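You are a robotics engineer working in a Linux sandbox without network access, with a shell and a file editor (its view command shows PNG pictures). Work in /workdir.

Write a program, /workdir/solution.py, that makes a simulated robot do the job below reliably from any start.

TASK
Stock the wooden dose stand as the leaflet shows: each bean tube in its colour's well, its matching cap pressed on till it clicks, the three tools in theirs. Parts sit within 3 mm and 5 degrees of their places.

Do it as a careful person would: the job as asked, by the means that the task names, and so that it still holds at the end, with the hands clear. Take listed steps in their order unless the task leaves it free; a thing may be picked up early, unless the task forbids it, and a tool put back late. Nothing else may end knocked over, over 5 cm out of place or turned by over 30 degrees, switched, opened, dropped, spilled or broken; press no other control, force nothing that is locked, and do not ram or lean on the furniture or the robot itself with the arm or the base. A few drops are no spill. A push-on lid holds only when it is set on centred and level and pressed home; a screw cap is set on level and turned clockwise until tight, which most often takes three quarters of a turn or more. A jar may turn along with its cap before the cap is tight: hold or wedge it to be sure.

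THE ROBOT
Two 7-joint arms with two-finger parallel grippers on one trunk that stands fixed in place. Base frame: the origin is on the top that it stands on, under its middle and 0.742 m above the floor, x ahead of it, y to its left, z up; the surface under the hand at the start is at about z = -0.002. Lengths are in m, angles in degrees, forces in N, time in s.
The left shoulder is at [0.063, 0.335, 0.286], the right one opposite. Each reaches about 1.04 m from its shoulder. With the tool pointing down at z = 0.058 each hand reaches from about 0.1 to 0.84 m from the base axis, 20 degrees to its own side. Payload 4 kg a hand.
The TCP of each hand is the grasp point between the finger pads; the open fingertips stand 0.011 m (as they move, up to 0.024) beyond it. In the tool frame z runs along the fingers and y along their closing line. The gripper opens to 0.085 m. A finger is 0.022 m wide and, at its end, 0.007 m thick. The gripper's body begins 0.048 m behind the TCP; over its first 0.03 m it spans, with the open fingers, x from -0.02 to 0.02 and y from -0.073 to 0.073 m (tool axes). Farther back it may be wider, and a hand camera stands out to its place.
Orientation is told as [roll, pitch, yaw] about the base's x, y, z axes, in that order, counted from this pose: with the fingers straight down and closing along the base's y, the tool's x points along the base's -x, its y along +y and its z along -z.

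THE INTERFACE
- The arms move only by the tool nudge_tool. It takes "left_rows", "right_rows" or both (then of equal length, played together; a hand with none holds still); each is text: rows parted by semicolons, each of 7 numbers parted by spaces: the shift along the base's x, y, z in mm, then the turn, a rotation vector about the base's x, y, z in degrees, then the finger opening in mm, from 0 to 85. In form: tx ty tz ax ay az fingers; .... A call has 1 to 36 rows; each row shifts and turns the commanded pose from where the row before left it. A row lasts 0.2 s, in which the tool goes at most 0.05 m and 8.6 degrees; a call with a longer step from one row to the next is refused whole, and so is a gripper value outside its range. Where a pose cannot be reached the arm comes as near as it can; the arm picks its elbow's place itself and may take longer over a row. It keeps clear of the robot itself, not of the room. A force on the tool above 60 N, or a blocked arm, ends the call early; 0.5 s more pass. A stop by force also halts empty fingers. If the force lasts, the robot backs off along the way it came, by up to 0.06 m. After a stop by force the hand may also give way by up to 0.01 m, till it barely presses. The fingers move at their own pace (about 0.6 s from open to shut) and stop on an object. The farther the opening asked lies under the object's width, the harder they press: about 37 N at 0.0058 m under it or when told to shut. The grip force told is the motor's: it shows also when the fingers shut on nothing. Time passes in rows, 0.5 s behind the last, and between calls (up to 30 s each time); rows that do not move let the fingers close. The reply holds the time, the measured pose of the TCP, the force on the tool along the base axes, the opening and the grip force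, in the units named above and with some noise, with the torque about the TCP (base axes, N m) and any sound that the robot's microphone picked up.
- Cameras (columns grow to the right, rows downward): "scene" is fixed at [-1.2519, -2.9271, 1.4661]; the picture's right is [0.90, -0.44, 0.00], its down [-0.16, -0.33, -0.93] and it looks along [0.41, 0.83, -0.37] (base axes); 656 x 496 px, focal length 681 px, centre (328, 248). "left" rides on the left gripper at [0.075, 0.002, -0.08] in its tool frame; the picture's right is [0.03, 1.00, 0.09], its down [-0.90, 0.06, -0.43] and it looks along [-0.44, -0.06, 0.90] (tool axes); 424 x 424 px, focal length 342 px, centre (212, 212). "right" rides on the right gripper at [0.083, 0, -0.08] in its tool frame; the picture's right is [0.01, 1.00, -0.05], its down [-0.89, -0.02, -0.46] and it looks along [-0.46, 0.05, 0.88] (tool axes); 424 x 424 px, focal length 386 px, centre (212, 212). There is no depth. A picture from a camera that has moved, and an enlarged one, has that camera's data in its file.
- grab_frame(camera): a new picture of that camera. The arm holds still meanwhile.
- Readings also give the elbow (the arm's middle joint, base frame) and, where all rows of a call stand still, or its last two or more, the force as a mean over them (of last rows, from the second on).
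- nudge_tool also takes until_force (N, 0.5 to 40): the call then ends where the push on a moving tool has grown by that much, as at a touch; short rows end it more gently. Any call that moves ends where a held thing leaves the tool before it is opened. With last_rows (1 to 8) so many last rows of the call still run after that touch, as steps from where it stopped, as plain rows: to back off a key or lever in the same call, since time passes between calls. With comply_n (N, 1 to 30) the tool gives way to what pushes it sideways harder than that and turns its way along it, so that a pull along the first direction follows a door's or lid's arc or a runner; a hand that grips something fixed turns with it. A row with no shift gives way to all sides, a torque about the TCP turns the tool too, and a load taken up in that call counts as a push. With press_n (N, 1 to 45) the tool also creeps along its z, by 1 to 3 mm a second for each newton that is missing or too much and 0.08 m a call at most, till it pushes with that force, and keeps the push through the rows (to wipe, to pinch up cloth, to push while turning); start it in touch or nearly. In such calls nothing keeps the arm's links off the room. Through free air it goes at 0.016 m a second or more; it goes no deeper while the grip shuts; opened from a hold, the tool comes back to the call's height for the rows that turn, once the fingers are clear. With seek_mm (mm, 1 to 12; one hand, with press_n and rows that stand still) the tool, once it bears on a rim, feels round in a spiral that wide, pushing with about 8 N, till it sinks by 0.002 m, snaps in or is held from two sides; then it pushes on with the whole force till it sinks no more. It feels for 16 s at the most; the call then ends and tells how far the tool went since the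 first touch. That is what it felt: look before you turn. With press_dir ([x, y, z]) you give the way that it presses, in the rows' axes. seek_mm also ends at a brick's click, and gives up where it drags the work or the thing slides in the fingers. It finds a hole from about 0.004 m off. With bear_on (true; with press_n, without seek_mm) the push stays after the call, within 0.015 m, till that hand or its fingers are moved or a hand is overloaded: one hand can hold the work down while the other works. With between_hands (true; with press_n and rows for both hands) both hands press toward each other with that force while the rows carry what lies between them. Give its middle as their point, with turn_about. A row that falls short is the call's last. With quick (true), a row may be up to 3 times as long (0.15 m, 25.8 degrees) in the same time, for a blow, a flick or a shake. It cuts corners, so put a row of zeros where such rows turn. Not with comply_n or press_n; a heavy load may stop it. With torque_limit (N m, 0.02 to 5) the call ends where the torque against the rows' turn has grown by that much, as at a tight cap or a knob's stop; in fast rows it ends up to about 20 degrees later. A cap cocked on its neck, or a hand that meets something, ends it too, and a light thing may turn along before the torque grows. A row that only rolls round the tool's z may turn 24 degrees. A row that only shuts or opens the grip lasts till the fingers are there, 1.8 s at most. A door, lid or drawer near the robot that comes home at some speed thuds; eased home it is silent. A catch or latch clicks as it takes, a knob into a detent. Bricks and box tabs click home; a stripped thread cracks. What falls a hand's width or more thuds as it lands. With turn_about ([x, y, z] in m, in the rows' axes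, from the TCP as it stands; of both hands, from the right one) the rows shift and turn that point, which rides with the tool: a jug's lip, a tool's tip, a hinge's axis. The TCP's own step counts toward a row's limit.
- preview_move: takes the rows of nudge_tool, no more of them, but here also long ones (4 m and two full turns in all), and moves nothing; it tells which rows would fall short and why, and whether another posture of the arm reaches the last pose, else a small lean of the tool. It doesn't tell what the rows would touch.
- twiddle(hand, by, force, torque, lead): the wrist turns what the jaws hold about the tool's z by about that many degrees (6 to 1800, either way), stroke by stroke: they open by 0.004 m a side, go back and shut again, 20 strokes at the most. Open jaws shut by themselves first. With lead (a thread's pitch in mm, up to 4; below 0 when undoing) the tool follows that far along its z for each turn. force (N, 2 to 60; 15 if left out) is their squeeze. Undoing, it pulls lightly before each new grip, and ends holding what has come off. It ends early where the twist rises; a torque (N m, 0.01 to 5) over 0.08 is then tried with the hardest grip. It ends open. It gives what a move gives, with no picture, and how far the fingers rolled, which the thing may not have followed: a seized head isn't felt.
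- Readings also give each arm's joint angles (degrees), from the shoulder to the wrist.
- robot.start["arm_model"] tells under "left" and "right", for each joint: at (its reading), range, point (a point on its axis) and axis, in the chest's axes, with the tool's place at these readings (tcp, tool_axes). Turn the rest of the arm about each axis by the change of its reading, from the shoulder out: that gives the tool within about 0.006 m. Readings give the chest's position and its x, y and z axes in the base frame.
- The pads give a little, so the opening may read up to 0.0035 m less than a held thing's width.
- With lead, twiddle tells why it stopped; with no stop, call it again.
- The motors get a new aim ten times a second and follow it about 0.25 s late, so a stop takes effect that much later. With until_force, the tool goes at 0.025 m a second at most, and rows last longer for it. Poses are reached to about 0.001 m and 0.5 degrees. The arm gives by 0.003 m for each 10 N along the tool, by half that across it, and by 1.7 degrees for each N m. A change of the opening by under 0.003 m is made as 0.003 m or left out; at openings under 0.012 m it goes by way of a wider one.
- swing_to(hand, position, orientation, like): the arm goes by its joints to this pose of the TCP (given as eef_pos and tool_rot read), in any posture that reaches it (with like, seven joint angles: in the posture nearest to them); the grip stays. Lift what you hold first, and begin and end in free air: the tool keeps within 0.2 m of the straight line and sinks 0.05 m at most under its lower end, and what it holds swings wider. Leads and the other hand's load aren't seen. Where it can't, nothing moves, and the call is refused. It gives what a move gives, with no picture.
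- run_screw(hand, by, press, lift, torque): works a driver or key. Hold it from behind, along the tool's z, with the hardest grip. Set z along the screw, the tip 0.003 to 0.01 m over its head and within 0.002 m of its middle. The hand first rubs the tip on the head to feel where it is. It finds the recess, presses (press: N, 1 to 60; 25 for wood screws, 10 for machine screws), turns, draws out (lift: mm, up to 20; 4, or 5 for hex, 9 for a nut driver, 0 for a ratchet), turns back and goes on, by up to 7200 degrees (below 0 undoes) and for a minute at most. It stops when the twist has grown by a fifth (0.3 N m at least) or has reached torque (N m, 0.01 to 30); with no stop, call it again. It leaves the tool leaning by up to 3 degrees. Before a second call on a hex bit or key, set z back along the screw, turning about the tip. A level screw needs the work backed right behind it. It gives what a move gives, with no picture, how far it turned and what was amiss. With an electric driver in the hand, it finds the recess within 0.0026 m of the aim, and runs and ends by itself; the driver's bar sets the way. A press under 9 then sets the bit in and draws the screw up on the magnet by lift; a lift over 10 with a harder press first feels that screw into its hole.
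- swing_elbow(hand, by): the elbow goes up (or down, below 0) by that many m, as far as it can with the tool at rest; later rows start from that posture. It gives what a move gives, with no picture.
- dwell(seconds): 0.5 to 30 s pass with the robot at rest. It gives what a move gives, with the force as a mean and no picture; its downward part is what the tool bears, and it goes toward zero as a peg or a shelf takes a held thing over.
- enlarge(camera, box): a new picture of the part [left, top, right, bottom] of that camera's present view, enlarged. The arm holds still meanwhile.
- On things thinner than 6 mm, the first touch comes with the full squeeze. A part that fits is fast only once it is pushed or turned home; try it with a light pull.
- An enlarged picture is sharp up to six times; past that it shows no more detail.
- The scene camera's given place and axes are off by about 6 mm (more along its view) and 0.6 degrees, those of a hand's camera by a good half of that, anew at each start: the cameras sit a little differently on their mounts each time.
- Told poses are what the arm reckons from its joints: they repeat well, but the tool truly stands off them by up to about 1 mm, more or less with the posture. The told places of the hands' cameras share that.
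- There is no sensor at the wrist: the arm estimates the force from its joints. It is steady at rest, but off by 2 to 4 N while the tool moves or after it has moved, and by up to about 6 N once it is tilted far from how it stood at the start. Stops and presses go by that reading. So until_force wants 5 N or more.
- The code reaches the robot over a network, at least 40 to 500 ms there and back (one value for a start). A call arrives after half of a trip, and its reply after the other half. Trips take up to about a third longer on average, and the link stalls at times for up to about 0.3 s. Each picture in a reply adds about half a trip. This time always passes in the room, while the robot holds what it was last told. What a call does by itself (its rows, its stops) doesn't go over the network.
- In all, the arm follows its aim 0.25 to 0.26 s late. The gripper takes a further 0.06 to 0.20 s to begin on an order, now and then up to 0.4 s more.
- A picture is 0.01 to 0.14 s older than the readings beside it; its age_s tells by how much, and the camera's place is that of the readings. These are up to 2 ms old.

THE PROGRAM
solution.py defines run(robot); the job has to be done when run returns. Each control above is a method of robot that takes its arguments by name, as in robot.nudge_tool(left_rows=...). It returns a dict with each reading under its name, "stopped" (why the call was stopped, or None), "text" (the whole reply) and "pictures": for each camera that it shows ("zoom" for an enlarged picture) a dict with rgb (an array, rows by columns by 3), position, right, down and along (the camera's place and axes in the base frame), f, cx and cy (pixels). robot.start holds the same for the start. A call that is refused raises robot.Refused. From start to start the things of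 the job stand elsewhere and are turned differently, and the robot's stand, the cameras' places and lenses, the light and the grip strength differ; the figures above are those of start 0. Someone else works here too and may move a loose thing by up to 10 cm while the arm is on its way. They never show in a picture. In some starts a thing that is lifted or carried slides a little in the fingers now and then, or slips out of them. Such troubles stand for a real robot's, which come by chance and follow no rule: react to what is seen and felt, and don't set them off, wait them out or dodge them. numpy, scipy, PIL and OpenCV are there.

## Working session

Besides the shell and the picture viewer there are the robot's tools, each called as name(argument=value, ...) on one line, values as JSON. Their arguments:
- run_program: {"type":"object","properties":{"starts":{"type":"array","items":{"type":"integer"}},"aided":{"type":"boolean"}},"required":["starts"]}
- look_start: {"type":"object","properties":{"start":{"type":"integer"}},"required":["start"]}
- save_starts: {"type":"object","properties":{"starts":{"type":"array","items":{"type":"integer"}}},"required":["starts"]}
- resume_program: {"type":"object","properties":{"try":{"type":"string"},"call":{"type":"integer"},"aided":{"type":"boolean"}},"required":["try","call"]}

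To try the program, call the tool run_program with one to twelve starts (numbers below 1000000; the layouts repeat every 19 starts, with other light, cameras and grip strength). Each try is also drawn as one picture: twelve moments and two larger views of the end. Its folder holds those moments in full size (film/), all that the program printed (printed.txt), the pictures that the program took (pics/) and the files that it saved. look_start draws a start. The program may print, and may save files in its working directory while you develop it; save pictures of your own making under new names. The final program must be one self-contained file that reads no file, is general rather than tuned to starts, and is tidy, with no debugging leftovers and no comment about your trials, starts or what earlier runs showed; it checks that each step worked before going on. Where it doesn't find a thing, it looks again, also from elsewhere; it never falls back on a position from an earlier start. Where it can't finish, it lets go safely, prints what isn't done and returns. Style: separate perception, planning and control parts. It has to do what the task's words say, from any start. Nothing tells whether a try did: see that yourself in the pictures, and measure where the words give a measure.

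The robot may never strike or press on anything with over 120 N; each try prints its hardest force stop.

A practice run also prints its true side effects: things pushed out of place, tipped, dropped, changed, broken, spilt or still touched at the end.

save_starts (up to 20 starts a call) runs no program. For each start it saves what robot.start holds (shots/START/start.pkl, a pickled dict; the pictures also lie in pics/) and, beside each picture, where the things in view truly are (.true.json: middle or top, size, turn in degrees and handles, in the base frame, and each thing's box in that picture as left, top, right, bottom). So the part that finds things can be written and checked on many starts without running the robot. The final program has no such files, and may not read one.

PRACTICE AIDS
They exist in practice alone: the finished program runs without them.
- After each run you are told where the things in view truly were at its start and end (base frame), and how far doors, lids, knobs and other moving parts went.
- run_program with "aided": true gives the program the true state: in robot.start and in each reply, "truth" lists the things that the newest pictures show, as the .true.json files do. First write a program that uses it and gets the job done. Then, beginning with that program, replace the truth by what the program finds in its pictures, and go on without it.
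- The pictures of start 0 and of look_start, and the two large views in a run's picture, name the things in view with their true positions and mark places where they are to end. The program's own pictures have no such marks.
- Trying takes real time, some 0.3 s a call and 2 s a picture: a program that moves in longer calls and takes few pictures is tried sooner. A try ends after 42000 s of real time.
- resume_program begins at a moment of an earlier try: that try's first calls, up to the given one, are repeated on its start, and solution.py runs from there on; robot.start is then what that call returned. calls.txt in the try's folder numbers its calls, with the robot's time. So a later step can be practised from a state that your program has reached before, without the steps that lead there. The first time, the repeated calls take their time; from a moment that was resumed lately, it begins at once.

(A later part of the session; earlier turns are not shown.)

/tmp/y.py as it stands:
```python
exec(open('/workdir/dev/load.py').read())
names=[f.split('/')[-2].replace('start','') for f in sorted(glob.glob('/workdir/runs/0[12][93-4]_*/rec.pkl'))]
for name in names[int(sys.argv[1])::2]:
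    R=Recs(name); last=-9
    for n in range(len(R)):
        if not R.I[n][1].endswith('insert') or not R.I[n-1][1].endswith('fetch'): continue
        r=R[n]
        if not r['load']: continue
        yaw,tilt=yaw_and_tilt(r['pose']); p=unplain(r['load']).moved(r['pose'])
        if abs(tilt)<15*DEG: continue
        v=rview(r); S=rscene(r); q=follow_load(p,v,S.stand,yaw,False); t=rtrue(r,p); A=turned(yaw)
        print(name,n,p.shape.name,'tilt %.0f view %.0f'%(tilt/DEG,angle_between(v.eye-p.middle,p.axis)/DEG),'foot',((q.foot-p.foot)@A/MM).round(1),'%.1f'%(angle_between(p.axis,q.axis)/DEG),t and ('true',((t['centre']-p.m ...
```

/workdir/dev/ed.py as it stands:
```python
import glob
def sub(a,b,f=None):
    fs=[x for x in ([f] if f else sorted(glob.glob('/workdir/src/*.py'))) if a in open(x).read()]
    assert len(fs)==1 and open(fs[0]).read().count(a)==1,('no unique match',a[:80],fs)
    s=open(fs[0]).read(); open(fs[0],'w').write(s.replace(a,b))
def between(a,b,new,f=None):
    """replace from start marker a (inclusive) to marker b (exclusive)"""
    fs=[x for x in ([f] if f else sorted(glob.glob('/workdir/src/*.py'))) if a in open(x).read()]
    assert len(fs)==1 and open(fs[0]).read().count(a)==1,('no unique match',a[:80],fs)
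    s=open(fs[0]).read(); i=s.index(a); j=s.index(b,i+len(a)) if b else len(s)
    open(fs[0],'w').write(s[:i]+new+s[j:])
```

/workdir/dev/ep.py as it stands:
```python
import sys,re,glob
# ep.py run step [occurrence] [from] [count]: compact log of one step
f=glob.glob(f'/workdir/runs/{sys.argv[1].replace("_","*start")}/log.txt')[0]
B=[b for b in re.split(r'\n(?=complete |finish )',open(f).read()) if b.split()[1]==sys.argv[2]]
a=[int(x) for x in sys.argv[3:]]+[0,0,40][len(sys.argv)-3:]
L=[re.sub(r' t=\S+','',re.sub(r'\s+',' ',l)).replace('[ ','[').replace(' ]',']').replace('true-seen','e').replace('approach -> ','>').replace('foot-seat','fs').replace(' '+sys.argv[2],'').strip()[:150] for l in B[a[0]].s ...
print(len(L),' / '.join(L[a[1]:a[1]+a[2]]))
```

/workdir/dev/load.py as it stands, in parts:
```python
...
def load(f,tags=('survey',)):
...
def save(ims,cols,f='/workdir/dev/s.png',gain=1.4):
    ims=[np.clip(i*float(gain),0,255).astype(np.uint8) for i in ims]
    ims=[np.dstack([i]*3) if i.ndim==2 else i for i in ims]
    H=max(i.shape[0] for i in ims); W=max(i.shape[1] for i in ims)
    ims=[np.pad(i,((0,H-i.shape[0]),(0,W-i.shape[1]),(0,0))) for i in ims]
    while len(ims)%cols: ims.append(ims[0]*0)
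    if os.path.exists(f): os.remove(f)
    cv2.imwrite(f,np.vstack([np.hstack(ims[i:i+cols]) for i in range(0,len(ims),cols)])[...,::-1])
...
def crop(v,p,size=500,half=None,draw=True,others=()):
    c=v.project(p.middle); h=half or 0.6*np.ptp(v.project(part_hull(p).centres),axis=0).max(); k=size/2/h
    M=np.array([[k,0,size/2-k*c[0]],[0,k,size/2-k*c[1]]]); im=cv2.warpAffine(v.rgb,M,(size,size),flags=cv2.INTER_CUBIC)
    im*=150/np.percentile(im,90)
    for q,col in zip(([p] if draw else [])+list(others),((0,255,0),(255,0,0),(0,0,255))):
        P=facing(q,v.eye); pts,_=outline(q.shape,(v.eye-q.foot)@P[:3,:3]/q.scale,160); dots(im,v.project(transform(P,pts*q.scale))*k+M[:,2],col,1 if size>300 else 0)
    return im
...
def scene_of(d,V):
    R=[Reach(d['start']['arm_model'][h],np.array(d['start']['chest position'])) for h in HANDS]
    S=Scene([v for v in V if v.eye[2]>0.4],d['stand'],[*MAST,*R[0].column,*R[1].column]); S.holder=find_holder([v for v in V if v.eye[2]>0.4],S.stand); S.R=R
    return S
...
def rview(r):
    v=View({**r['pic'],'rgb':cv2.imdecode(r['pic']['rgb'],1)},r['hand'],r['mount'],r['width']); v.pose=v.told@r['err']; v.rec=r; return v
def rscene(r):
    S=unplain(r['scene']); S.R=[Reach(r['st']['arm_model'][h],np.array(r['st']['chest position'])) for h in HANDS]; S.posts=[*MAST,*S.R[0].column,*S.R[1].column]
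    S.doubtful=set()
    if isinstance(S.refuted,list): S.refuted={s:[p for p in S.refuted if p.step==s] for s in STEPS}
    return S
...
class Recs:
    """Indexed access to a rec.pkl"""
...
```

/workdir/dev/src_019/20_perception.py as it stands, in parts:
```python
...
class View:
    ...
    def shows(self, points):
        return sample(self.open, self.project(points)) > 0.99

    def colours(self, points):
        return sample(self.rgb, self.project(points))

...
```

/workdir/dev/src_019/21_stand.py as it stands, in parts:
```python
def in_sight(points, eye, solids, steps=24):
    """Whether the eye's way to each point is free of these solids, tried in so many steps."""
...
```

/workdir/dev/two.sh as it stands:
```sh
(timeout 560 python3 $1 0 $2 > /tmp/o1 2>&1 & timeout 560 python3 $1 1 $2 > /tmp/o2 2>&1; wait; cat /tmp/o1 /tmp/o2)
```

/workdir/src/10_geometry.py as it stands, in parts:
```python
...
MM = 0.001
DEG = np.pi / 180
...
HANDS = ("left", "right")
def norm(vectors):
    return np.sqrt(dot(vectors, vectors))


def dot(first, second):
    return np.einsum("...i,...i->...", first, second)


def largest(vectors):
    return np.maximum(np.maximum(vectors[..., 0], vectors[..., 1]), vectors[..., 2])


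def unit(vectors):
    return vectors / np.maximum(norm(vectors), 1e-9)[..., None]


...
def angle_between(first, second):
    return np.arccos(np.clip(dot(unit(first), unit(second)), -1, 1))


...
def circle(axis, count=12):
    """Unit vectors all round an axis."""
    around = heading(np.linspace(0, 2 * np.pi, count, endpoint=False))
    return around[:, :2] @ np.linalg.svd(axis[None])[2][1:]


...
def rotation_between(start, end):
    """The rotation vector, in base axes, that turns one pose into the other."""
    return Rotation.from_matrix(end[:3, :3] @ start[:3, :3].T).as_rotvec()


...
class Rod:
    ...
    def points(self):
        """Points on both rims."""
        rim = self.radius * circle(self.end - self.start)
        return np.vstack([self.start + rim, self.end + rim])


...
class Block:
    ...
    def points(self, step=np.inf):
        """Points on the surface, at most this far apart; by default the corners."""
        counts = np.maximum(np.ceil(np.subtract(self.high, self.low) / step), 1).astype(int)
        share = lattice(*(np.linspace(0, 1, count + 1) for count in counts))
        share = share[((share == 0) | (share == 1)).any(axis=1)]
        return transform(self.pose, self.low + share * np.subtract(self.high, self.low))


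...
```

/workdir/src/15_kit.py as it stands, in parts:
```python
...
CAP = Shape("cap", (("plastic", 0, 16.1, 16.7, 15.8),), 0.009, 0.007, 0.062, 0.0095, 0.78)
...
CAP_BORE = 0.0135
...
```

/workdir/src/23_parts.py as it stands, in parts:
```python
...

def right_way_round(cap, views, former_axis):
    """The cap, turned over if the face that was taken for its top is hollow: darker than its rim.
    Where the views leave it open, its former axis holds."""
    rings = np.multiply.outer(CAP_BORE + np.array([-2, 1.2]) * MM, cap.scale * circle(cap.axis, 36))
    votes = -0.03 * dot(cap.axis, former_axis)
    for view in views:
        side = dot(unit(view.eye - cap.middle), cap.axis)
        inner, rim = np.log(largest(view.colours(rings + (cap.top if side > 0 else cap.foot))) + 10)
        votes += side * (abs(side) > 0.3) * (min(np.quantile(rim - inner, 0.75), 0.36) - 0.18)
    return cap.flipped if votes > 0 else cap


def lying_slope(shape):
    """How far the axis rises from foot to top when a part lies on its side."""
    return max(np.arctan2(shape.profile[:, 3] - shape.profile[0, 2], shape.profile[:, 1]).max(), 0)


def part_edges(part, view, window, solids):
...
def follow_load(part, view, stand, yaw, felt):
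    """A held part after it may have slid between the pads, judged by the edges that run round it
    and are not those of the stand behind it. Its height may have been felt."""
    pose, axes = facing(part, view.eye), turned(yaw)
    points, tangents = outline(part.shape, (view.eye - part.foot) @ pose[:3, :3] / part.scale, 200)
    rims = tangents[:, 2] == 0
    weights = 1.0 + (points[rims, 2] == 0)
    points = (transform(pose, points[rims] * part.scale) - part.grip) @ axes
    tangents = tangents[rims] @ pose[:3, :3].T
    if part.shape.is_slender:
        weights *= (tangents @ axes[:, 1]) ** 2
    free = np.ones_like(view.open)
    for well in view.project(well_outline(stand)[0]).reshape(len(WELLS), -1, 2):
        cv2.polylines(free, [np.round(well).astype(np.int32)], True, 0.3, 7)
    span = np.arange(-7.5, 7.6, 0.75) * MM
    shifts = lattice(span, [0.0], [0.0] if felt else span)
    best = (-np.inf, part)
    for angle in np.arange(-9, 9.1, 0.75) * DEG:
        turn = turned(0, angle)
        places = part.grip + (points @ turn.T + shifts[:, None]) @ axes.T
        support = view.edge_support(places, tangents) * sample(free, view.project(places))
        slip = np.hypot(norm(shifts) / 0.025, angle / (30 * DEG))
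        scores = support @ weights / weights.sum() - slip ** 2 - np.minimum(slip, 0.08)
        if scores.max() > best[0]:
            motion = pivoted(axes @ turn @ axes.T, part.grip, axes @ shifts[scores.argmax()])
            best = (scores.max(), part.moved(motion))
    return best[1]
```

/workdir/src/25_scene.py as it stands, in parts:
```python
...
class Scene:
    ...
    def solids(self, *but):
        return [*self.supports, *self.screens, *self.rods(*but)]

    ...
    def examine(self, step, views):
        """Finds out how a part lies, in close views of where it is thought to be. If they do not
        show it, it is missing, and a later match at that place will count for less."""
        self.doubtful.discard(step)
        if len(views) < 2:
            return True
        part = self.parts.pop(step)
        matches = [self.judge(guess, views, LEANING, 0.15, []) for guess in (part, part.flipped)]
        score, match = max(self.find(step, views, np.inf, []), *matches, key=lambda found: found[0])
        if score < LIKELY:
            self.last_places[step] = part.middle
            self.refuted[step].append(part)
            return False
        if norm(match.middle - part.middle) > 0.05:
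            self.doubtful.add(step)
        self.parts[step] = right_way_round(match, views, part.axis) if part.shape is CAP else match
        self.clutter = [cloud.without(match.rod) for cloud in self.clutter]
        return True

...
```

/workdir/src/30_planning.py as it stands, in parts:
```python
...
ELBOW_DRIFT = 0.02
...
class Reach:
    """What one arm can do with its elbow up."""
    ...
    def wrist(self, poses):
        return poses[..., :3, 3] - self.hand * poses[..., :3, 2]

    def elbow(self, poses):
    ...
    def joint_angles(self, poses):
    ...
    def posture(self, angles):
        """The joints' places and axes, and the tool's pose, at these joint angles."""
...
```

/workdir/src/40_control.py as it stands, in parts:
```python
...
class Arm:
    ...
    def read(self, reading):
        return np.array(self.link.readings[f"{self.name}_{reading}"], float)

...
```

```bash
cd /workdir && cat > /tmp/e.py <<'E'
exec(open('/workdir/dev/ed.py').read())
sub('''    and are not those of the stand behind it. Its height may have been felt."""''','''    and are not those of the stand behind it. A view along its axis tells little. Its height may
    have been felt."""''')
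sub('''        weights *= (tangents @ axes[:, 1]) ** 2
''','''        weights *= (tangents @ axes[:, 1]) ** 2
    slant = angle_between(view.eye - part.middle, part.axis)
    weights *= np.interp(slant, (5 * DEG, 12 * DEG), (0.4, 1.0)) / weights.sum()
''')
sub("scores = support @ weights / weights.sum() - slip","scores = support @ weights - slip")
E
python3 /tmp/e.py; sed -i 's/if abs(tilt)<15\*DEG/if tilt<30*DEG/' /tmp/y.py; sh dev/two.sh /tmp/y.py | cut -c1-75; python3 dev/ep.py 024_81 cap4 | cut -c1-1500
```

```text
019_49 46 tube tilt 54 view 12 foot [0. 0. 0.] 0.0 ('true', array([-0. ,  0
019_49 118 cap tilt 45 view 8 foot [0. 0. 0.] 0.0 ('true', array([ 1.5, -1.
019_49 181 brush tilt 43 view 8 foot [0. 0. 0.] 0.0 ('true', array([1.3, 0.
019_51 74 tube tilt 53 view 9 foot [0. 0. 0.] 0.0 ('true', array([ 0.9, -0.
019_51 104 tube tilt 54 view 9 foot [ 1.1 -0.   0. ] 0.7 ('true', array([ 0
019_51 251 funnel tilt 46 view 7 foot [0. 0. 0.] 0.0 ('true', array([-0.5, 
019_51 299 tube tilt 54 view 9 foot [0. 0. 0.] 0.0 ('true', array([-0.2, -0
023_55 87 cap tilt 45 view 6 foot [1.6 0.  0. ] 0.7 ('true', array([ 0.3,  
023_55 106 cap tilt 54 view 16 foot [-0.8  0.   0. ] 0.0 ('true', array([ 0
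023_55 155 cap tilt 54 view 15 foot [0. 0. 0.] 0.0 ('true', array([0.9, 0.7
023_55 172 funnel tilt 34 view 5 foot [0. 0. 0.] 0.0 ('true', array([ 0.1, 
024_76 138 brush tilt 53 view 15 foot [0. 0. 0.] 0.0 ('true', array([ 0. , 
024_79 105 tube tilt 45 view 4 foot [0. 0. 0.] 0.0 ('true', array([ 0.5,  0
024_81 71 cap tilt 45 view 8 foot [0. 0. 0.] 0.0 ('true', array([ 1.2, -0.1
024_81 90 cap tilt 54 view 17 foot [-0.7 -0.   0. ] 0.0 ('true', array([ 0.
024_81 161 brush tilt 53 view 15 foot [0. 0. 0.] 0.0 ('true', array([ 0.3, 
019_50 100 tube tilt 54 view 12 foot [0. 0. 0.] 0.0 ('true', array([ 1.1, -
023_56 112 mister tilt 54 view 15 foot [0. 0. 0.] 0.0 ('true', array([0.3, 
023_69 112 cap tilt 54 view 14 foot [0. 0. 0.] 0.0 ('true', array([ 1.1,  0
023_73 76 tube tilt 54 view 12 foot [ 2.6 -0.   0. ] 0.7 ('true', array([1.
023_73 146 mister tilt 44 view 6 foot [-0.7 -0.   0. ] 0.7 ('true', array([
024_77 115 mister tilt 45 view 7 foot [0. 0. 0.] 0.0 ('true', array([-0.3, 
024_82 101 tube tilt 45 view 3 foot [-0.7  0.   0. ] 0.0 ('true', array([ 0
83 complete / fetch / >left [60. -0.] m1.26 o0.052 / follow v54-54 True 0.95 moved [-0.5 -0.5 -0.] e [-0.3 0.3 1.3] tilt 0 / follow v55-55 True 0.98 moved [-0. 0.1 -0.] e [-0.3 0.2 1.3] tilt 0 / insert / DEVDROP@[0.348 -0.086 0.146] ax[0.01 0.02 1.] / blue cap: dev drop / search / find v56-59 1.05@[0.314 -0.137 0.007] ax[-0. 0. 1.] e [-1.3 -1.6 -0.] tilt 180 0s / examine v60-63 True 1.10@[0.314 -0.138 0.007] ax[-0. -0. -1.] e [-1.4 -1. -0.1] tilt 180 / fetch / >left [-96. 36.] m-1.00 o0.052 / follow v64-64 True 1.07 moved [-1.4 0. -0.2] e [-0. -1. 0.1] tilt 180 [-0.002 -0.003 -1.] / follow v65-65 True 1.06 moved [-0.1 -0. -0.1] e [0.1 -1. 0.2] tilt 180 [-0.002 -0.003 -1.] / insert / > / lay_over / >left [-6. -54.] m2.04 o0.042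 / feel True off [0.4 0.7 19.5] / swing 0.081 0.005 [8. 17. 0. 120. -11. 52. -36.] / examine v66-69 True 1.06@[0.307 -0.192 0.015] ax[-0.99 0.1 -0.] e [0.1 -0.3 0.9] tilt 90 / fetch / >left [-6. -45.] m0.74 o0.052 / follow v70-70 True 1.10 moved [-0.6 -0.2 -0.2] e [0.7 -0.1 1.1] tilt 90 [-0.982 0.187 -0.004] / insert / >left [-114. 45.] m1.23 o0.042 / sight v71 e [-0.6 -1.1 0.6] tilt 179 fs [0.6 1.2 31.1] / >left [-114. 45.] m1.23 o0.042 / feel True off [-0.3 -0.6 18.2] / sight v72 adj [0. -0. -0.5] 0.0deg e [-0.6 -0.4 1.1] tilt 179 fs [0.3 0.3 9.7] / >left [-114. 45.] m1.23 o0.042 / feel True off [0.6 -0.8 17.6] / sight v73 adj [-0. -0. 0.2] 0.0deg e [0.1 0.1 1.1] tilt 179 fs [0.7 0.8 9.7] / >left [-114. 45.] m1.23 o0.042 / feel True off [0.8 -0.9 17.5]
```

```bash
cd /workdir && cat > /tmp/y.py <<'E'
exec(open('/workdir/dev/load.py').read())
E=[('024_81',66,4,-1),('024_81',85,4,1)]; ims=[]
for name,n,w,s in E:
    R=Recs(name); cap=rscene(R[n+4]).parts[CAP,w]; print(rscene(R[n]).parts[CAP,w].axis,cap.axis)
    if s<0: cap=cap.flipped
    out=[]
    for k in range(n,n+5):
        v=rview(R[k]); c=circle(cap.axis,36); rings=np.multiply.outer(CAP_BORE+np.array([-2,1.2])*MM,cap.scale*c)
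        ray=unit(v.eye-cap.middle); side=dot(ray,cap.axis)
        inner,rim=np.log(largest(v.colours(rings+(cap.top if side>0 else cap.foot)))+10); d=rim-inner
        disc=np.multiply.outer(np.array([3,6,9,11])*MM,cap.scale*c); D=np.log(largest(v.colours(disc+(cap.top if side>0 else cap.foot)))+10)
        out.append('%+.2f q%.2f m%.2f s%.2f'%(side,np.quantile(d,.75),d[np.abs(c@ray)<0.55].mean(),np.ptp(np.quantile(D,[.1,.9])))); ims.append(crop(v,cap,220))
    print(name,n,w,' | '.join(out))
save(ims,5)
E
python3 /tmp/y.py
```

```text
[ 0.99446779 -0.10492378  0.00498064] [-0.99473893  0.10238108 -0.00354496]
024_81 66 4 -0.06 q0.13 m0.21 s0.26 | +0.48 q0.32 m-0.04 s0.12 | +0.50 q0.26 m-0.05 s0.15 | -0.17 q0.17 m0.08 s0.19 | -0.88 q0.54 m0.33 s0.40
[-0.10556105  0.99441043 -0.00218426] [-0.10467169  0.99450007 -0.00366732]
024_81 85 4 -0.03 q0.02 m0.01 s0.16 | -0.46 q0.63 m0.37 s0.93 | +0.39 q0.04 m-0.13 s0.11 | +0.55 q0.05 m-0.09 s0.12 | +0.80 q0.01 m-0.06 s0.12
```

View /workdir/dev/s.png

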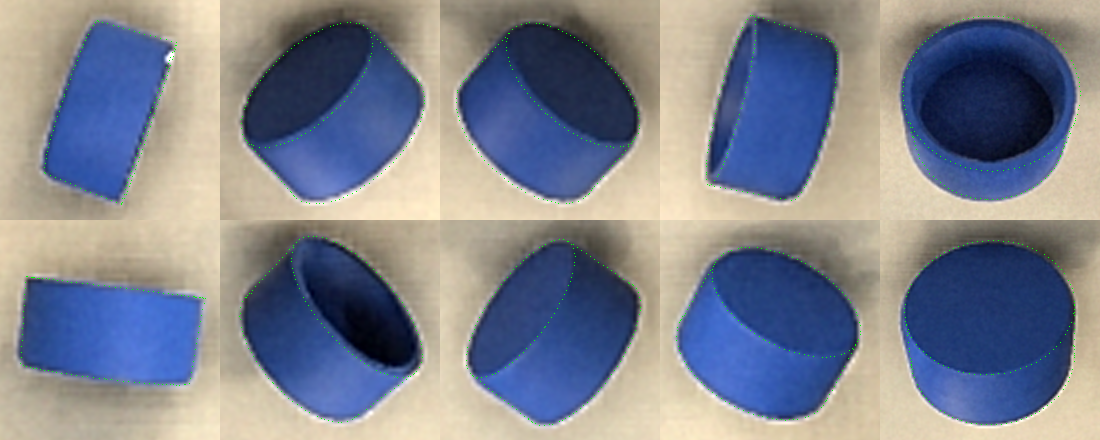

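```bash
cd /workdir && cat > /tmp/e.py <<'E'
exec(open('/workdir/dev/ed.py').read())
f='/workdir/src/23_parts.py'; s=open(f).read(); a=s.index('def right_way_round'); b=s.index('def lying_slope')
s=s[:a]+'''def right_way_round(cap, views, former_axis):
    """The cap, turned over if the face that was taken for its top is hollow: unevenly lit and
    darker than its rim. Where the views leave it open, its former axis holds."""
    around = circle(cap.axis, 36)
    rings = np.multiply.outer((0.22, 0.45, 0.67, 0.83, 1.09), CAP_BORE * cap.scale * around)
    votes = -0.05 * dot(cap.axis, former_axis)
    for view in views:
        toward = unit(view.eye - cap.middle)
        side = dot(toward, cap.axis)
        *face, rim = np.log(largest(view.colours(rings + (cap.top if side > 0 else cap.foot))) + 10)
        darker = np.mean((rim - face[-1])[np.abs(around @ toward) < 0.55])
        uneven = np.ptp(np.quantile(face, (0.1, 0.9)))
        votes += side * (abs(side) > 0.3) * (min(darker + uneven, 0.6) - 0.3)
    return cap.flipped if votes > 0 else cap


'''+s[b:]
open(f,'w').write(s)
E
python3 /tmp/e.py; cat > /tmp/y.py <<'E'
exec(open('/workdir/dev/load.py').read())
import re
for f in sorted(glob.glob('/workdir/runs/0[12][93-4]_*/log.txt'))[int(sys.argv[1])::2]:
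    name=f.split('/')[-2].replace('start',''); R=None
    for m in re.finditer(r'examine cap(\d) v(\d+)-(\d+) True.*?(tilt \d+)?\s*$',open(f).read(),re.M):
        R=R or Recs(name); w,a,b=map(int,m.groups()[:3])
        if b+1>=len(R): continue
        cap=rscene(R[b+1]).parts.get((CAP,w))
        if cap is None: continue
        V=[rview(r) for r in R[a:b+1]]
        o=[right_way_round(cap,V,s*cap.axis).axis.round(1) for s in (1,-1)]
        print(name,a,w,m[4],'was',cap.axis.round(1),'same' if all(o[0]==cap.axis.round(1)) else 'FLIP','firm' if all(o[0]==o[1]) else 'OPEN')
E
sh dev/two.sh /tmp/y.py | awk '{k=$4" "$5" "$NF" "$(NF-1)" "($(NF-2)); c[k]++; if($0~/FLIP|OPEN/)print} END{for(k in c)print c[k],k}'
```

```text
019_52 66 1 tilt 0 was [ 0.1 -0.   1. ] FLIP firm
019_49 82 3 tilt 90 was [-1.   0.1 -0. ] FLIP firm
019_49 88 3 tilt 90 was [-1.   0.1  0. ] FLIP firm
019_49 94 3 tilt 90 was [-1.   0.1  0. ] FLIP firm
019_49 100 3 tilt 90 was [-1.   0.1  0. ] FLIP firm
019_49 106 3 tilt 90 was [-1.   0.1 -0. ] FLIP firm
023_55 82 1 tilt 94 was [-0.  1.  0.] same OPEN
024_81 66 4 tilt 90 was [-1.   0.1 -0. ] FLIP firm
6 tilt 90 firm FLIP ]
1 tilt 0 firm FLIP ]
31 tilt 0 firm same 1.]
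6 tilt 90 firm same ]
1 None was firm same -1.]
1 tilt 94 OPEN same 0.]
15 tilt 180 firm same -1.]
```

```bash
cd /workdir && cat > /tmp/y.py <<'E'
exec(open('/workdir/dev/load.py').read())
ims=[]
for name,n,w in [('019_52',66,1),('019_49',82,3)]:
    R=Recs(name); cap=rscene(R[n+4]).parts[CAP,w]
    ims+=[crop(rview(R[k]),cap,200) for k in range(n,n+5)]
save(ims,5)
E
python3 /tmp/y.py
```

```text
(no output)
```

View /workdir/dev/s.png

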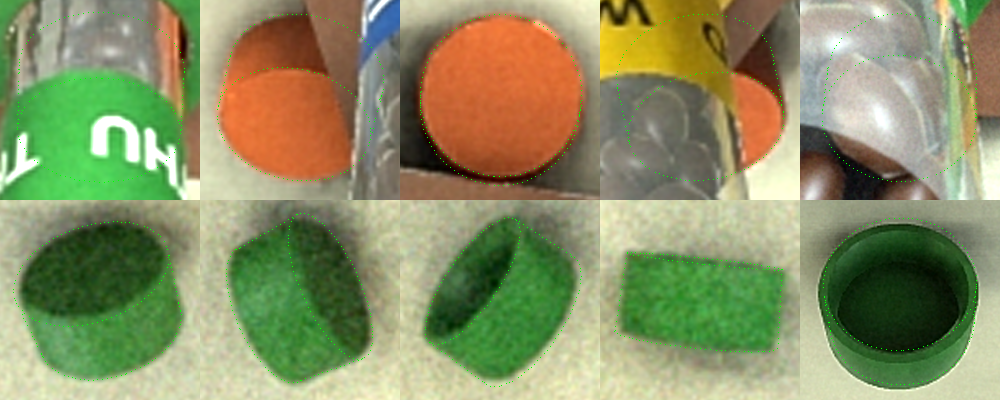

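```bash
cd /workdir && sed -n '/^def in_sight/,/^$/p' src/*.py; cat > /tmp/e.py <<'E'
exec(open('/workdir/dev/ed.py').read())
sub("def right_way_round(cap, views, former_axis):","def right_way_round(cap, views, solids, former_axis):")
sub('''        *face, rim = np.log(largest(view.colours(rings + (cap.top if side > 0 else cap.foot))) + 10)
        darker = np.mean((rim - face[-1])[np.abs(around @ toward) < 0.55])
        uneven = np.ptp(np.quantile(face, (0.1, 0.9)))
        votes += side * (abs(side) > 0.3) * (min(darker + uneven, 0.6) - 0.3)
''','''        points = rings + (cap.top if side > 0 else cap.foot)
        seen = view.shows(points[-1]) & in_sight(points[-1], view.eye, solids)
        if abs(side) > 0.3 and seen.mean() > 0.9:
            *face, rim = np.log(largest(view.colours(points)) + 10)
            darker = np.mean((rim - face[-1])[np.abs(around @ toward) < 0.55])
            uneven = np.ptp(np.quantile(face, (0.1, 0.9)))
            votes += side * (min(darker + uneven, 0.6) - 0.3)
''')
sub('''        self.parts[step] = right_way_round(match, views, part.axis) if part.shape is CAP else match
''','''        if part.shape is CAP:
            match = right_way_round(match, views, self.solids(), part.axis)
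        self.parts[step] = match
''')
E
python3 /tmp/e.py; cat > /tmp/y.py <<'E'
exec(open('/workdir/dev/load.py').read())
import re
for f in sorted(glob.glob('/workdir/runs/0[12][93-4]_*/log.txt'))[int(sys.argv[1])::2]:
    name=f.split('/')[-2].replace('start',''); R=None
    for m in re.finditer(r'examine cap(\d) v(\d+)-(\d+) True.*?(tilt \d+)?\s*$',open(f).read(),re.M):
        R=R or Recs(name); w,a,b=map(int,m.groups()[:3])
        if b+1>=len(R): continue
        S=rscene(R[b+1]); cap=S.parts.pop((CAP,w),None)
        if cap is None: continue
        V=[rview(r) for r in R[a:b+1]]
        o=[right_way_round(cap,V,S.solids(),s*cap.axis).axis.round(1) for s in (1,-1)]
        print(name,a,w,m[4],'was',cap.axis.round(1),'same' if all(o[0]==cap.axis.round(1)) else 'FLIP','firm' if all(o[0]==o[1]) else 'OPEN')
E
sh dev/two.sh /tmp/y.py | awk '{k=$4" "$5" "$NF" "$(NF-1)" "($(NF-2)); c[k]++; if($0~/FLIP|OPEN/)print} END{for(k in c)print c[k],k}'
cat > /tmp/z.py <<'E'
exec(open('/workdir/dev/load.py').read())
for f in sorted(glob.glob('/workdir/runs/024*/legs.pkl')):
    R=Recs(f.split('/')[-2].replace('start','')); RR={h:Reach(R.st['arm_model'][h],np.array(R.st['chest position'])) for h in HANDS}
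    F=open(f,'rb')
    while 1:
        try: h,q0,P,q1,el,tag=pickle.load(F)
        except EOFError: break
        r=RR[h]; d=norm(el-r.elbow(P[-1]))
        if d>0.04 and len(P)>3: print(f[17:25],h,len(P),'%.3f'%d,q0.round().astype(int),q1.round().astype(int),(r.joint_angles(P[-1])/DEG).round().astype(int),tag[-12:])
E
python3 /tmp/z.py; sed -n '/^class Reach/,$p' src/30_planning.py
```

```text
def in_sight(points, eye, solids, steps=24):
    """Whether the eye's way to each point is free of these solids, tried in so many steps."""
    shape, points = points.shape[:-1], points.reshape(-1, 3)
    lengths = 1.5 * MM + 0.3 * np.linspace(0, 1, steps) ** 2
    ways = points + np.minimum.outer(lengths, norm(eye - points))[..., None] * unit(eye - points)
    extent = norm(points - points[:1]).max(initial=0)
    free = np.ones(len(points), bool)
    for solid in solids:
        close = ways[(solid.distance(ways[:, :1]) <= extent).any(axis=1)]
        if len(close):
            free &= (solid.distance(close) > 0).all(axis=0)
    return free.reshape(shape)

019_49 82 3 tilt 90 was [-1.   0.1 -0. ] FLIP firm
019_49 88 3 tilt 90 was [-1.   0.1  0. ] FLIP firm
019_49 94 3 tilt 90 was [-1.   0.1  0. ] FLIP firm
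019_49 100 3 tilt 90 was [-1.   0.1  0. ] FLIP firm
019_49 106 3 tilt 90 was [-1.   0.1 -0. ] FLIP firm
023_55 82 1 tilt 94 was [-0.  1.  0.] same OPEN
024_81 66 4 tilt 90 was [-1.   0.1 -0. ] FLIP firm
6 tilt 90 firm FLIP ]
31 tilt 0 firm same 1.]
6 tilt 90 firm same ]
1 tilt 0 firm same ]
1 None was firm same -1.]
1 tilt 94 OPEN same 0.]
15 tilt 180 firm same -1.]
_start76 left 5 0.041 [ 44 -10  20 117   4  73 155] [ 44 -12  18 101   4  90 154] [ 20 -11   0 101   0  90 160] explore
_start76 left 8 0.043 [  88   26   18  135    8   24 -118] [  87   34   17  137    7   15 -118] [  75   33    0  136   37   19 -149] mplete/fetch
_start76 right 14 0.063 [  62   20   12  120   13   60 -149] [-21  19 -32 123   1  49 -47] [  5  16   0 124 -10  50 -34] plete/search
_start76 right 12 0.044 [  38   19    3  120   15   61 -153] [-40  14 -27 129  -6  45 -54] [-17  12   0 130 -14  46 -45] complete
_start77 right 7 0.055 [ 12  36 -28  68  16  80 141] [ 16  35 -28  46  16 102 144] [ 27  33   0  47   0 101 153] explore
_start77 left 7 0.122 [  59   22   87  107  -23   73 -145] [  65   17   94   88  -17   93 -151] [  -5    4    0   87    0   89 -175] explore
_start77 left 35 0.069 [  65   17   94   88  -17   93 -151] [103 -10  65  95   9  90  52] [27 -2  0 93  0 89 63] explore
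_start77 left 13 0.048 [ 22  16  14 118  -5  47  31] [ 88   8  65 138  29  29 -84] [  31    5    0  137   41   35 -101] plete/search
_start80 left 7 0.100 [  31   27   60   94  -24   73 -147] [  30   22   62   73  -20   95 -152] [  -9   16    0   72    0   92 -171] explore
_start81 left 6 0.109 [-56  22 -72 101  22  72 159] [-59  18 -76  84  17  92 165] [  -3    6    0   85    0   89 -177] explore
_start81 right 12 0.082 [  57   18    0  121   21   59 -143] [-22  22 -38 118   5  52 -54] [  8  17   0 119 -10  53 -37] complete
_start81 right 7 0.061 [  47   25   10  108   22   57 -124] [  1  30 -23  97  14  55 -77] [ 16  28   0  97   1  55 -66] complete
_start81 left 9 0.044 [ 13   6   6 136  38  25 -76] [-25  11 -33 126   9  34  -3] [  4   9   0 127  -2  34   9] tch/approach
_start81 right 12 0.061 [  64   17   -2  126   20   57 -152] [-17  17 -34 128   0  46 -52] [ 11  13   0 128 -12  47 -38] complete
_start81 right 10 0.055 [ 44  10  -1 110 -17  40  40] [ 98  12  49 116  15  43 -66] [ 57  10   0 115  29  47 -80] plete/search
_start81 right 12 0.051 [  68   17    2  125   18   57 -150] [-13  16 -29 128  -2  46 -50] [ 12  13   0 129 -12  47 -39] plete/search
class Reach:
    """What one arm can do with its elbow up."""

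    def __init__(self, model, chest):
        joints = np.array(model["point"]) + chest
        self.joints = list(zip(joints, np.array(model["axis"]), np.array(model["at"]) * DEG))
        self.tool = frame(np.array(model["tool_axes"]).T, model["tcp"] + chest)
        self.foot = joints[0] * (1, 1, 0)
        self.shoulder = self.foot + joints[1, 2] * UP
        self.upper_arm = norm(joints[3] - joints[1])
        self.forearm = norm(joints[5] - joints[3])
        self.hand = norm(self.tool[:3, 3] - joints[5])
        self.limits = (np.array(model["range"])[:, 1] - (5, 5, 5, 2, 40, 5, 12)) * DEG
        outward = np.array([UP, joints[5] - joints[3], model["tool_axes"][2]])
        self.senses = np.ones(7)
        self.senses[[0, 4, 6]] = np.sign(dot(np.array(model["axis"])[[0, 4, 6]], outward))
        self.column = (Rod(self.foot, self.shoulder, 0.05),
                       Rod(self.shoulder - 0.07 * UP, self.shoulder + 0.05 * UP, 0.07),
                       Block(frame(position=self.foot), (-0.05, -0.05, 0), (0.05, 0.05, 0.002)))

    def station(self, direction, radius, height, roll, tilt):
        """The coordinates of a station that is given for the left arm, with angles in degrees."""
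        side = np.sign(self.foot[1])
        return np.array([side * direction * DEG, radius, height,
                         np.pi + side * (roll - 180) * DEG, tilt * DEG])

    def wrist(self, poses):
        return poses[..., :3, 3] - self.hand * poses[..., :3, 2]

    def elbow(self, poses):
        line = self.wrist(poses) - self.shoulder
        span = norm(line)
        along = (span ** 2 + self.upper_arm ** 2 - self.forearm ** 2) / (2 * span)
        rise = np.sqrt(np.maximum(self.upper_arm ** 2 - along ** 2, 0))
        line = unit(line)
        return (self.shoulder + along[..., None] * line
                + rise[..., None] * unit(UP - line[..., 2:] * line))

    def joint_angles(self, poses):
        wrist, elbow, fingers = self.wrist(poses), self.elbow(poses), poses[..., :3, 2]
        upper_arm, forearm = elbow - self.shoulder, unit(wrist - elbow)
        direction = bearing(wrist - self.foot)
        elbow_axis, wrist_axis = heading(direction + np.pi / 2), np.cross(forearm, fingers)
        return self.senses * np.stack([
            direction, angle_about(elbow_axis, UP, upper_arm), np.zeros_like(direction),
            angle_between(upper_arm, forearm), angle_about(forearm, elbow_axis, wrist_axis),
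            angle_between(forearm, fingers), angle_about(fingers, -wrist_axis, poses[..., :3, 1])], -1)

    def slack(self, poses):
        """The angle left before a joint comes near its end or the arm near a singular pose."""
        angles = np.abs(self.joint_angles(poses))
        return np.min([(self.limits - angles).min(axis=-1),
                       angles[..., 3] - 25 * DEG, angles[..., 5] - 14 * DEG,
                       angle_between(self.wrist(poses) - self.shoulder, UP) - 20 * DEG], axis=0)

    def clearance(self, poses, hull, obstacles):
        """The least gap of the hand, its load and the arm to the obstacles."""
        wrist, elbow = self.wrist(poses)[..., None, :], self.elbow(poses)[..., None, :]
        foreign = [obstacle for obstacle in obstacles if obstacle not in self.column]
        links = [clearance(end + LINK_SHARES[:, None] * (elbow - end), LINK_RADII, foreign)
                 for end in (wrist, self.shoulder)]
        return np.min([*links, clearance(transform(poses, hull.centres), hull.radii, obstacles)], 0)

    def posture(self, angles):
        """The joints' places and axes, and the tool's pose, at these joint angles."""
        chain, points, axes = frame(), [], []
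        for (point, axis, start), angle in zip(self.joints, angles):
            points.append(chain[:3] @ np.r_[point, 1])
            axes.append(chain[:3, :3] @ axis)
            chain = chain @ pivoted(Rotation.from_rotvec(axis * (angle - start)).as_matrix(), point)
        return np.array(points), np.array(axes), chain @ self.tool

    def steady_count(self, angles, poses):
        """How many of the poses the arm passes before its elbow has drifted too far sideways; on its
        own it turns the joints as little as it can."""
        for count, pose in enumerate(poses):
            for _ in range(3):
                points, axes, tool = self.posture(angles)
                jacobian = np.hstack([np.cross(axes, tool[:3, 3] - points), axes]).T
                miss = np.r_[pose[:3, 3] - tool[:3, 3], rotation_between(tool, pose)]
                angles = angles + np.linalg.pinv(jacobian) @ miss
            if norm(points[3] - self.elbow(pose)) > ELBOW_DRIFT:
                return count
        return len(poses)

    def body(self, pose):
        """The arm as an obstacle to the other one."""
        wrist, elbow, fingers = self.wrist(pose), self.elbow(pose), pose[:3, 2]
        return [*self.column, Rod(self.shoulder, elbow, 0.08), Rod(elbow, wrist, 0.08),
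                Rod(wrist - 0.06 * fingers, pose[:3, 3] + 0.03 * fingers, 0.08),
                Block(pose, (0, -0.06, -0.19), (0.12, 0.06, -0.06))]

    def coordinates(self, pose, roll=np.pi):
        """Bearing and radius of the wrist, height of the TCP, roll (nearest to this) and tilt."""
        offset = self.wrist(pose) - self.foot
        yaw, tilt = yaw_and_tilt(pose)
        roll = roll + wrap(yaw - bearing(offset) - roll)
        return np.stack([bearing(offset), norm(offset[..., :2]), pose[..., 2, 3], roll, tilt], -1)

    def pose(self, coordinates):
        direction, radius, height, roll, tilt = np.moveaxis(coordinates, -1, 0)
        pose = tool_pose(self.foot + radius[..., None] * heading(direction), direction + roll, tilt)
        pose[..., :2, 3] += self.hand * pose[..., :2, 2]
        pose[..., 2, 3] = height
        return pose

    def sweep(self, corners, pace=1.0):
        """Poses a row apart along a polygon in the arm's coordinates, eased in and out."""
        poses = []
        for start, end in zip(corners, corners[1:]):
            fine = self.pose(np.linspace(start, end, 9))
            rows = 8 * max(max(norm(b[:3, 3] - a[:3, 3]) / ROW_SHIFT,
                               norm(rotation_between(a, b)) / ROW_TURN)
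                           for a, b in zip(fine, fine[1:]))
            if rows > 0.01 or not poses:
                poses.extend(self.pose(start + eased(rows / pace)[:, None] * (end - start)))
        return np.array(poses)


def eased(rows):
    """Shares of a way that is so many full rows long, with a half step at either end."""
    steps = np.r_[0.5, np.ones(max(int(np.ceil(rows)) - 1, 0)), 0.5]
    return np.cumsum(steps) / steps.sum()
```

```bash
cd /workdir && cat > /tmp/z.py <<'E'
exec(open('/workdir/dev/load.py').read())
for f in sorted(glob.glob('/workdir/runs/024*/legs.pkl')):
    R=Recs(f.split('/')[-2].replace('start','')); RR={h:Reach(R.st['arm_model'][h],np.array(R.st['chest position'])) for h in HANDS}
    F=open(f,'rb')
    while 1:
        try: h,q0,P,q1,el,tag=pickle.load(F)
        except EOFError: break
        r=RR[h]; d=norm(el-r.elbow(P[-1]))
        if d>0.034 and len(P)>3 and tag!='explore':
            a=q0*DEG; D=[]
            for pose in P:
                for _ in range(3):
                    points,axes,tool=r.posture(a); J=np.hstack([np.cross(axes,tool[:3,3]-points),axes]).T
                    a=a+np.linalg.pinv(J)@np.r_[pose[:3,3]-tool[:3,3],rotation_between(tool,pose)]
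                D.append(norm(points[3]-r.elbow(pose)))
            print(h[0],len(P),'%.3f'%d,q0.round().astype(int),q1.round().astype(int),(a/DEG).round().astype(int),'%.3f'%max(D),r.wrist(P[[0,-1]]).round(2).ravel(),P[[0,-1],:3,3].round(2).ravel())
E
python3 /tmp/z.py; grep -n "^ELBOW_DRIFT\|^ROW_\|^LINK_" src/*.py; python3 -c "
import pickle;print(pickle.load(open('runs/024_start81/rec.pkl','rb'))['arm_model']['right']['range'])"
```

```text
r 10 0.039 [ 40   4 -24 138  13  48  34] [-28  11 -29 133 -11  57 150] [ -3   9   0 134 -15  58 157] 0.014 [ 0.16 -0.13  0.47  0.32 -0.34  0.45] [ 0.18 -0.19  0.16  0.21 -0.26  0.17]
l 11 0.035 [ 86  12  -4 109  13  70  41] [ 38  16 -20  97 -15  82 127] [ 50  15  -4  98 -18  83 131] 0.012 [ 0.06 -0.03  0.53  0.3   0.01  0.57] [0.12 0.03 0.24 0.17 0.01 0.29]
l 11 0.037 [ 42   7  18 135 -20  42 -63] [  88   26   18  135    9   24 -118] [  82   26    9  135   18   25 -128] 0.015 [0.28 0.22 0.46 0.13 0.05 0.37] [0.24 0.17 0.15 0.18 0.09 0.07]
l 8 0.043 [  88   26   18  135    8   24 -118] [  87   34   17  137    7   15 -118] [  87   34   17  137    8   15 -119] 0.044 [0.13 0.05 0.36 0.13 0.05 0.33] [0.18 0.09 0.06 0.18 0.09 0.03]
r 13 0.036 [  41   13   -6   99   11   90 -157] [-32  12 -25 106  -4  71 -45] [ -8  10   4 107  -9  72 -39] 0.013 [ 0.33 -0.06  0.58  0.41 -0.4   0.56] [ 0.29 -0.17  0.29  0.37 -0.34  0.26]
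r 14 0.063 [  62   20   12  120   13   60 -149] [-21  19 -32 123   1  49 -47] [  6  16   2 124 -11  50 -33] 0.017 [ 0.27 -0.05  0.44  0.38 -0.3   0.45] [ 0.27 -0.18  0.16  0.33 -0.26  0.15]
r 12 0.044 [  38   19    3  120   15   61 -153] [-40  14 -27 129  -6  45 -54] [-17  12   1 130 -14  46 -45] 0.005 [ 0.34 -0.13  0.44  0.33 -0.41  0.45] [ 0.3  -0.25  0.16  0.31 -0.35  0.15]
l 13 0.048 [ 22  16  14 118  -5  47  31] [ 88   8  65 138  29  29 -84] [ 62   5  34 138  37  32 -95] 0.018 [0.4  0.27 0.48 0.26 0.21 0.45] [0.4  0.27 0.17 0.36 0.29 0.17]
l 19 0.035 [  93   37   10  124   61   44 -151] [  94   42   11  124   64   41 -157] [  94   43   11  125   65   40 -158] 0.035 [ 0.09 -0.02  0.32  0.09 -0.02  0.29] [0.3  0.02 0.1  0.3  0.02 0.07]
r 12 0.082 [  57   18    0  121   21   59 -143] [-22  22 -38 118   5  52 -54] [  2  18  -7 119  -8  52 -39] 0.019 [ 0.24 -0.05  0.45  0.4  -0.28  0.46] [ 0.28 -0.17  0.17  0.35 -0.25  0.16]
r 7 0.061 [  47   25   10  108   22   57 -124] [  1  30 -23  97  14  55 -77] [ 13  28  -4  97   3  55 -68] 0.016 [ 0.38 -0.07  0.45  0.49 -0.2   0.48] [ 0.41 -0.19  0.17  0.5  -0.21  0.17]
l 9 0.044 [ 13   6   6 136  38  25 -76] [-25  11 -33 126   9  34  -3] [ -6   9 -12 127   1  34   6] 0.018 [0.3  0.3  0.46 0.34 0.31 0.48] [0.4  0.37 0.17 0.4  0.3  0.17]
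r 12 0.061 [  64   17   -2  126   20   57 -152] [-17  17 -34 128   0  46 -52] [  6  14  -5 128 -11  47 -39] 0.013 [ 0.19 -0.04  0.44  0.35 -0.28  0.45] [ 0.22 -0.16  0.15  0.29 -0.24  0.15]
r 10 0.055 [ 44  10  -1 110 -17  40  40] [ 98  12  49 116  15  43 -66] [ 76  10  23 115  24  45 -75] 0.019 [ 0.3  -0.08  0.54  0.24 -0.05  0.52] [ 0.35  0.03  0.26  0.37 -0.06  0.24]
r 12 0.051 [  68   17    2  125   18   57 -150] [-13  16 -29 128  -2  46 -50] [ 12  13   0 129 -12  47 -38] 0.006 [ 0.18 -0.04  0.44  0.34 -0.27  0.45] [ 0.22 -0.16  0.16  0.29 -0.23  0.15]
r 5 0.040 [  78   29   -2  123   98   35 -140] [ 53  23 -15 121  68  27 -99] [ 61  23  -5 121  63  23 -95] 0.016 [ 0.12  0.02  0.37  0.21 -0.02  0.42] [0.31 0.12 0.16 0.35 0.06 0.16]
src/30_planning.py:6:ELBOW_DRIFT = 0.02
src/30_planning.py:8:LINK_SHARES = np.linspace(0.2, 1, 5)
src/30_planning.py:9:LINK_RADII = np.array([0.047, 0.047, 0.05, 0.065, 0.08]) + ELBOW_DRIFT * LINK_SHARES
src/30_planning.py:10:ROW_SHIFT = 0.042
src/30_planning.py:11:ROW_TURN = 8 * DEG
[[-175.0, 175.0], [-126.0, 126.0], [-175.0, 175.0], [2.0, 145.0], [-175.0, 175.0], [-117.0, 117.0], [-175.0, 175.0]]
```

```bash
cd /workdir && cat > /tmp/e.py <<'E'
exec(open('/workdir/dev/ed.py').read())
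sub('''        """How many of the poses the arm passes before its elbow has drifted too far sideways; on its
        own it turns the joints as little as it can."""''','''        """How many of the poses the arm passes before its elbow may have drifted too far sideways.
        On its own it turns the joints as little as it can, but less surely so as the hand leans."""''')
sub('''            if norm(points[3] - self.elbow(pose)) > ELBOW_DRIFT:
''','''            doubt = 0.035 * angle_between(pose[:3, 2], poses[0, :3, 2])
            if norm(points[3] - self.elbow(pose)) + doubt > ELBOW_DRIFT:
''')
E
python3 /tmp/e.py; python3 dev/ep.py 024_76 brush8 | cut -c1-2600; echo; python3 dev/ep.py 024_81 brush8 | cut -c1-2000; echo;  python3 dev/ep.py 024_81 funnel9 | cut -c1-1000
```

```text
75 complete / fetch / >left [-150. -0.] m1.28 o0.034 / follow v90-90 True 1.35 moved [-0.5 1. -0.1] e [-0.9 0.8 0.5] tilt 0 / follow v91-91 True 1.29 moved [-0.4 -0.1 -0.] e [-0.5 0.9 0.5] tilt 0 / insert / TEXT ['heard: thud'] F [-0.7, 1.3, 0.6] / DEVDROP@[0.469 0.169 0.231] ax[-0.01 -0. 1.] / brush: dev drop / search / find v92-95 1.13@[0.396 0.112 0.018] ax[-0.19 -0.95 -0.25] e [-1.1 0.8 0.9] tilt 104 9s / examine v96-99 True 1.22@[0.396 0.112 0.018] ax[-0.19 -0.95 -0.25] e [-0.7 0.7 0.9] tilt 104 / fetch / > / fetch -> False / drag / >left [-161. -0.] m1.88 o0.000 stroke [0.018 -0.004 0.] / feel True off [0.7 0.4 11.4] / examine v100-103 True 1.26@[0.404 0.11 0.018] ax[-0.17 -0.96 -0.24] e [-0.9 0.6 1.] tilt 104 / fetch / >left [-100. -0.] m-2.40 o0.024 / follow v104-104 True 1.43 moved [-0.4 -0.1 0.] e [-0.5 0.7 1.] tilt 104 [-0.167 -0.957 -0.239] / insert / > / lay_over / >left [-222. -14.] m2.00 o0.024 / feel True off [0.6 -0.9 33.2] / examine v105-108 True 1.46@[0.181 -0.261 0.005]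 ax[-0.73 0.68 0.02] e [-0.5 0.6 0.7] tilt 89 / fetch / >left [-223. 45.] m0.72 o0.034 / follow v109-109 True 1.48 moved [-0.5 0.1 0.] e [-0.1 0.4 0.7] tilt 89 [-0.732 0.681 0.02] / insert / TEXT ['heard: thud', 'stopped in row 10 (left hand): the held thing left the tool; the commanded pose is now the measured one'] F [-2.3, 1.6, 1.1] / brush: it slipped out of the fingers / search / find v110-113 1.14@[0.219 0.119 0.005] ax[0.78 0.62 0.02] e [-0.9 1.1 1.2] tilt 89 4s / examine v114-117 True 1.41@[0.218 0.119 0.005] ax[0.78 0.62 0.02] e [-0.1 0.8 1.1] tilt 89 / fetch / >left [-142. 12.] m-2.08 o0.034 / follow v118-118 True 1.49 moved [-0.3 -0.2 -0.] e [0.1 1. 1.1] tilt 89 [0.784 0.62 0.025]

45 complete / fetch / >left [90. -0.] m1.27 o0.035 / follow v126-126 True 1.34 moved [0.2 -0.4 -0.] e [-1.3 -0.5 0.7] tilt 0 / follow v127-127 True 1.21 moved [-0.2 -0.7 -0.1] e [-1. 0.2 0.8] tilt 0 / insert / TEXT ['heard: thud'] F [2.4, -0.3, 2.4] / DEVDROP@[0.32 -0.001 0.244] ax[-0. -0. 1.] / brush: dev drop / search / find v128-131 0.25@[0.261 0.071 0.048] ax[-0.03 1. 0.02] e [157.2 2. -42.] tilt 89 11s / tour / find v132-141 0.69@[0.414 0.064 0.006] ax[-0.47 -0.88 0.02] e [4. 9.1 0.] tilt 89 17s / examine v142-145 True 1.19@[0.419 0.074 0.006] ax[-0.48 -0.88 0.02] e [-0.8 -0.7 0.5] tilt 89 / fetch / >left [-118. -24.] m-2.14 o0.035 / follow v146-146 True 1.25 moved [-0. -0.1 -0.] e [-0.8 -0.5 0.5] tilt 89 [-0.475 -0.88 0.021] / insert / > / lay_over / >left [-186. -23.] m2.03 o0.025 / feel True off [0. -0.3 32.7] / swing 0.062 0.006 [10. 14. -0. 128. -12. 47. -38.] / examine v147-150 True 1.53@[0.255 -0.183 0.005] ax[-0.99 0.1 0.02] e [-0.2 -0.8 0.9] tilt 89 / fetch / >left [-6. -45.] m0.76 o0.035 / follow v151-151 True 1.29 moved [2.1 -1.4 -0.2] e [-2.3 0.6 1.1] tilt 89 [-0.995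 0.101 0.021] / brush: it slipped out of the fingers / search / TEXT ['stopped in row 1 (left hand): the held thing left the tool; the commanded pose is now the measured one'] F [1.1, -0.9, -1.0] / brush: stopped in row 1 (left hand): the held thing left the tool; the commanded pose is now the measured one / search / find v152-155 1.46@[0.253 -0.18 0.005] ax[-0.99 0.12 0.02] e [-1. -0.9 0.6] tilt 89 5s / swing 0.055 0.006 [56. 10. -0. 115. 29. 48. -81.] / swing 0.052 0.006 [11. 13. 0. 129. -12. 47. -38.] / examine v156-159 True 1.52@[0.253 -0.18 0.005] ax[-0.99 0.12 0.02] e [-0.7 -0.9 0.8] tilt 89 / fetch / >left [-7. -36.] m0.92 o0.035 / follow v160-160 True 1.37 moved [2.7 -1.1 -0.1] e [-3.4 0.2 0.8] tilt 89 [-0.993 0.116 0.021] / insert

22 complete / fetch / >left [84. -12.] m1.13 o0.067 / follow v112-112 True 1.04 moved [-0.7 -1. 0.2] e [-0.3 -0.2 0.2] tilt 0 / follow v113-113 True 1.01 moved [0.1 -0.4 0.2] e [-0.4 0.1 -0.] tilt 0 / TEXT ['stopped in row 3 (left hand): the held thing left the tool; the commanded pose is now the measured one'] F [0.8, -0.6, 1.7] / funnel: it slipped out of the fingers / search / find v114-117 1.10@[0.432 0.401 0.023] ax[-0. -0. 1.] e [-0.8 -0.5 -0.3] tilt 0 1s / examine v118-121 True 1.22@[0.432 0.401 0.023] ax[-0. -0. 1.] e [-0.8 0. -0.2] tilt 0 / fetch / swing 0.044 0.007 [4. 9. -1. 127. -2. 33. 9.] / >left [84. -12.] m1.13 o0.067 / follow v122-122 True 1.08 moved [-0.3 -0.4 0.1] e [-0.5 0.4 -0.4] tilt 0 / follow v123-123 True 1.04 moved [0.3 -0.4 -0.1] e [-0.8 0.8 -0.3] tilt 0 / insert / >left [18. -12.] m1.23 o0.057 / stand v124-124 True moved 1.4 / sight v124 e [0. 0. 0.1] tilt 1 fs [0.4 1.2 37.5] / >left [18. -12.] m1.23 o0.057 / feel True off [-0.1 -0.2 8.5] / follow v125-125 T
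```

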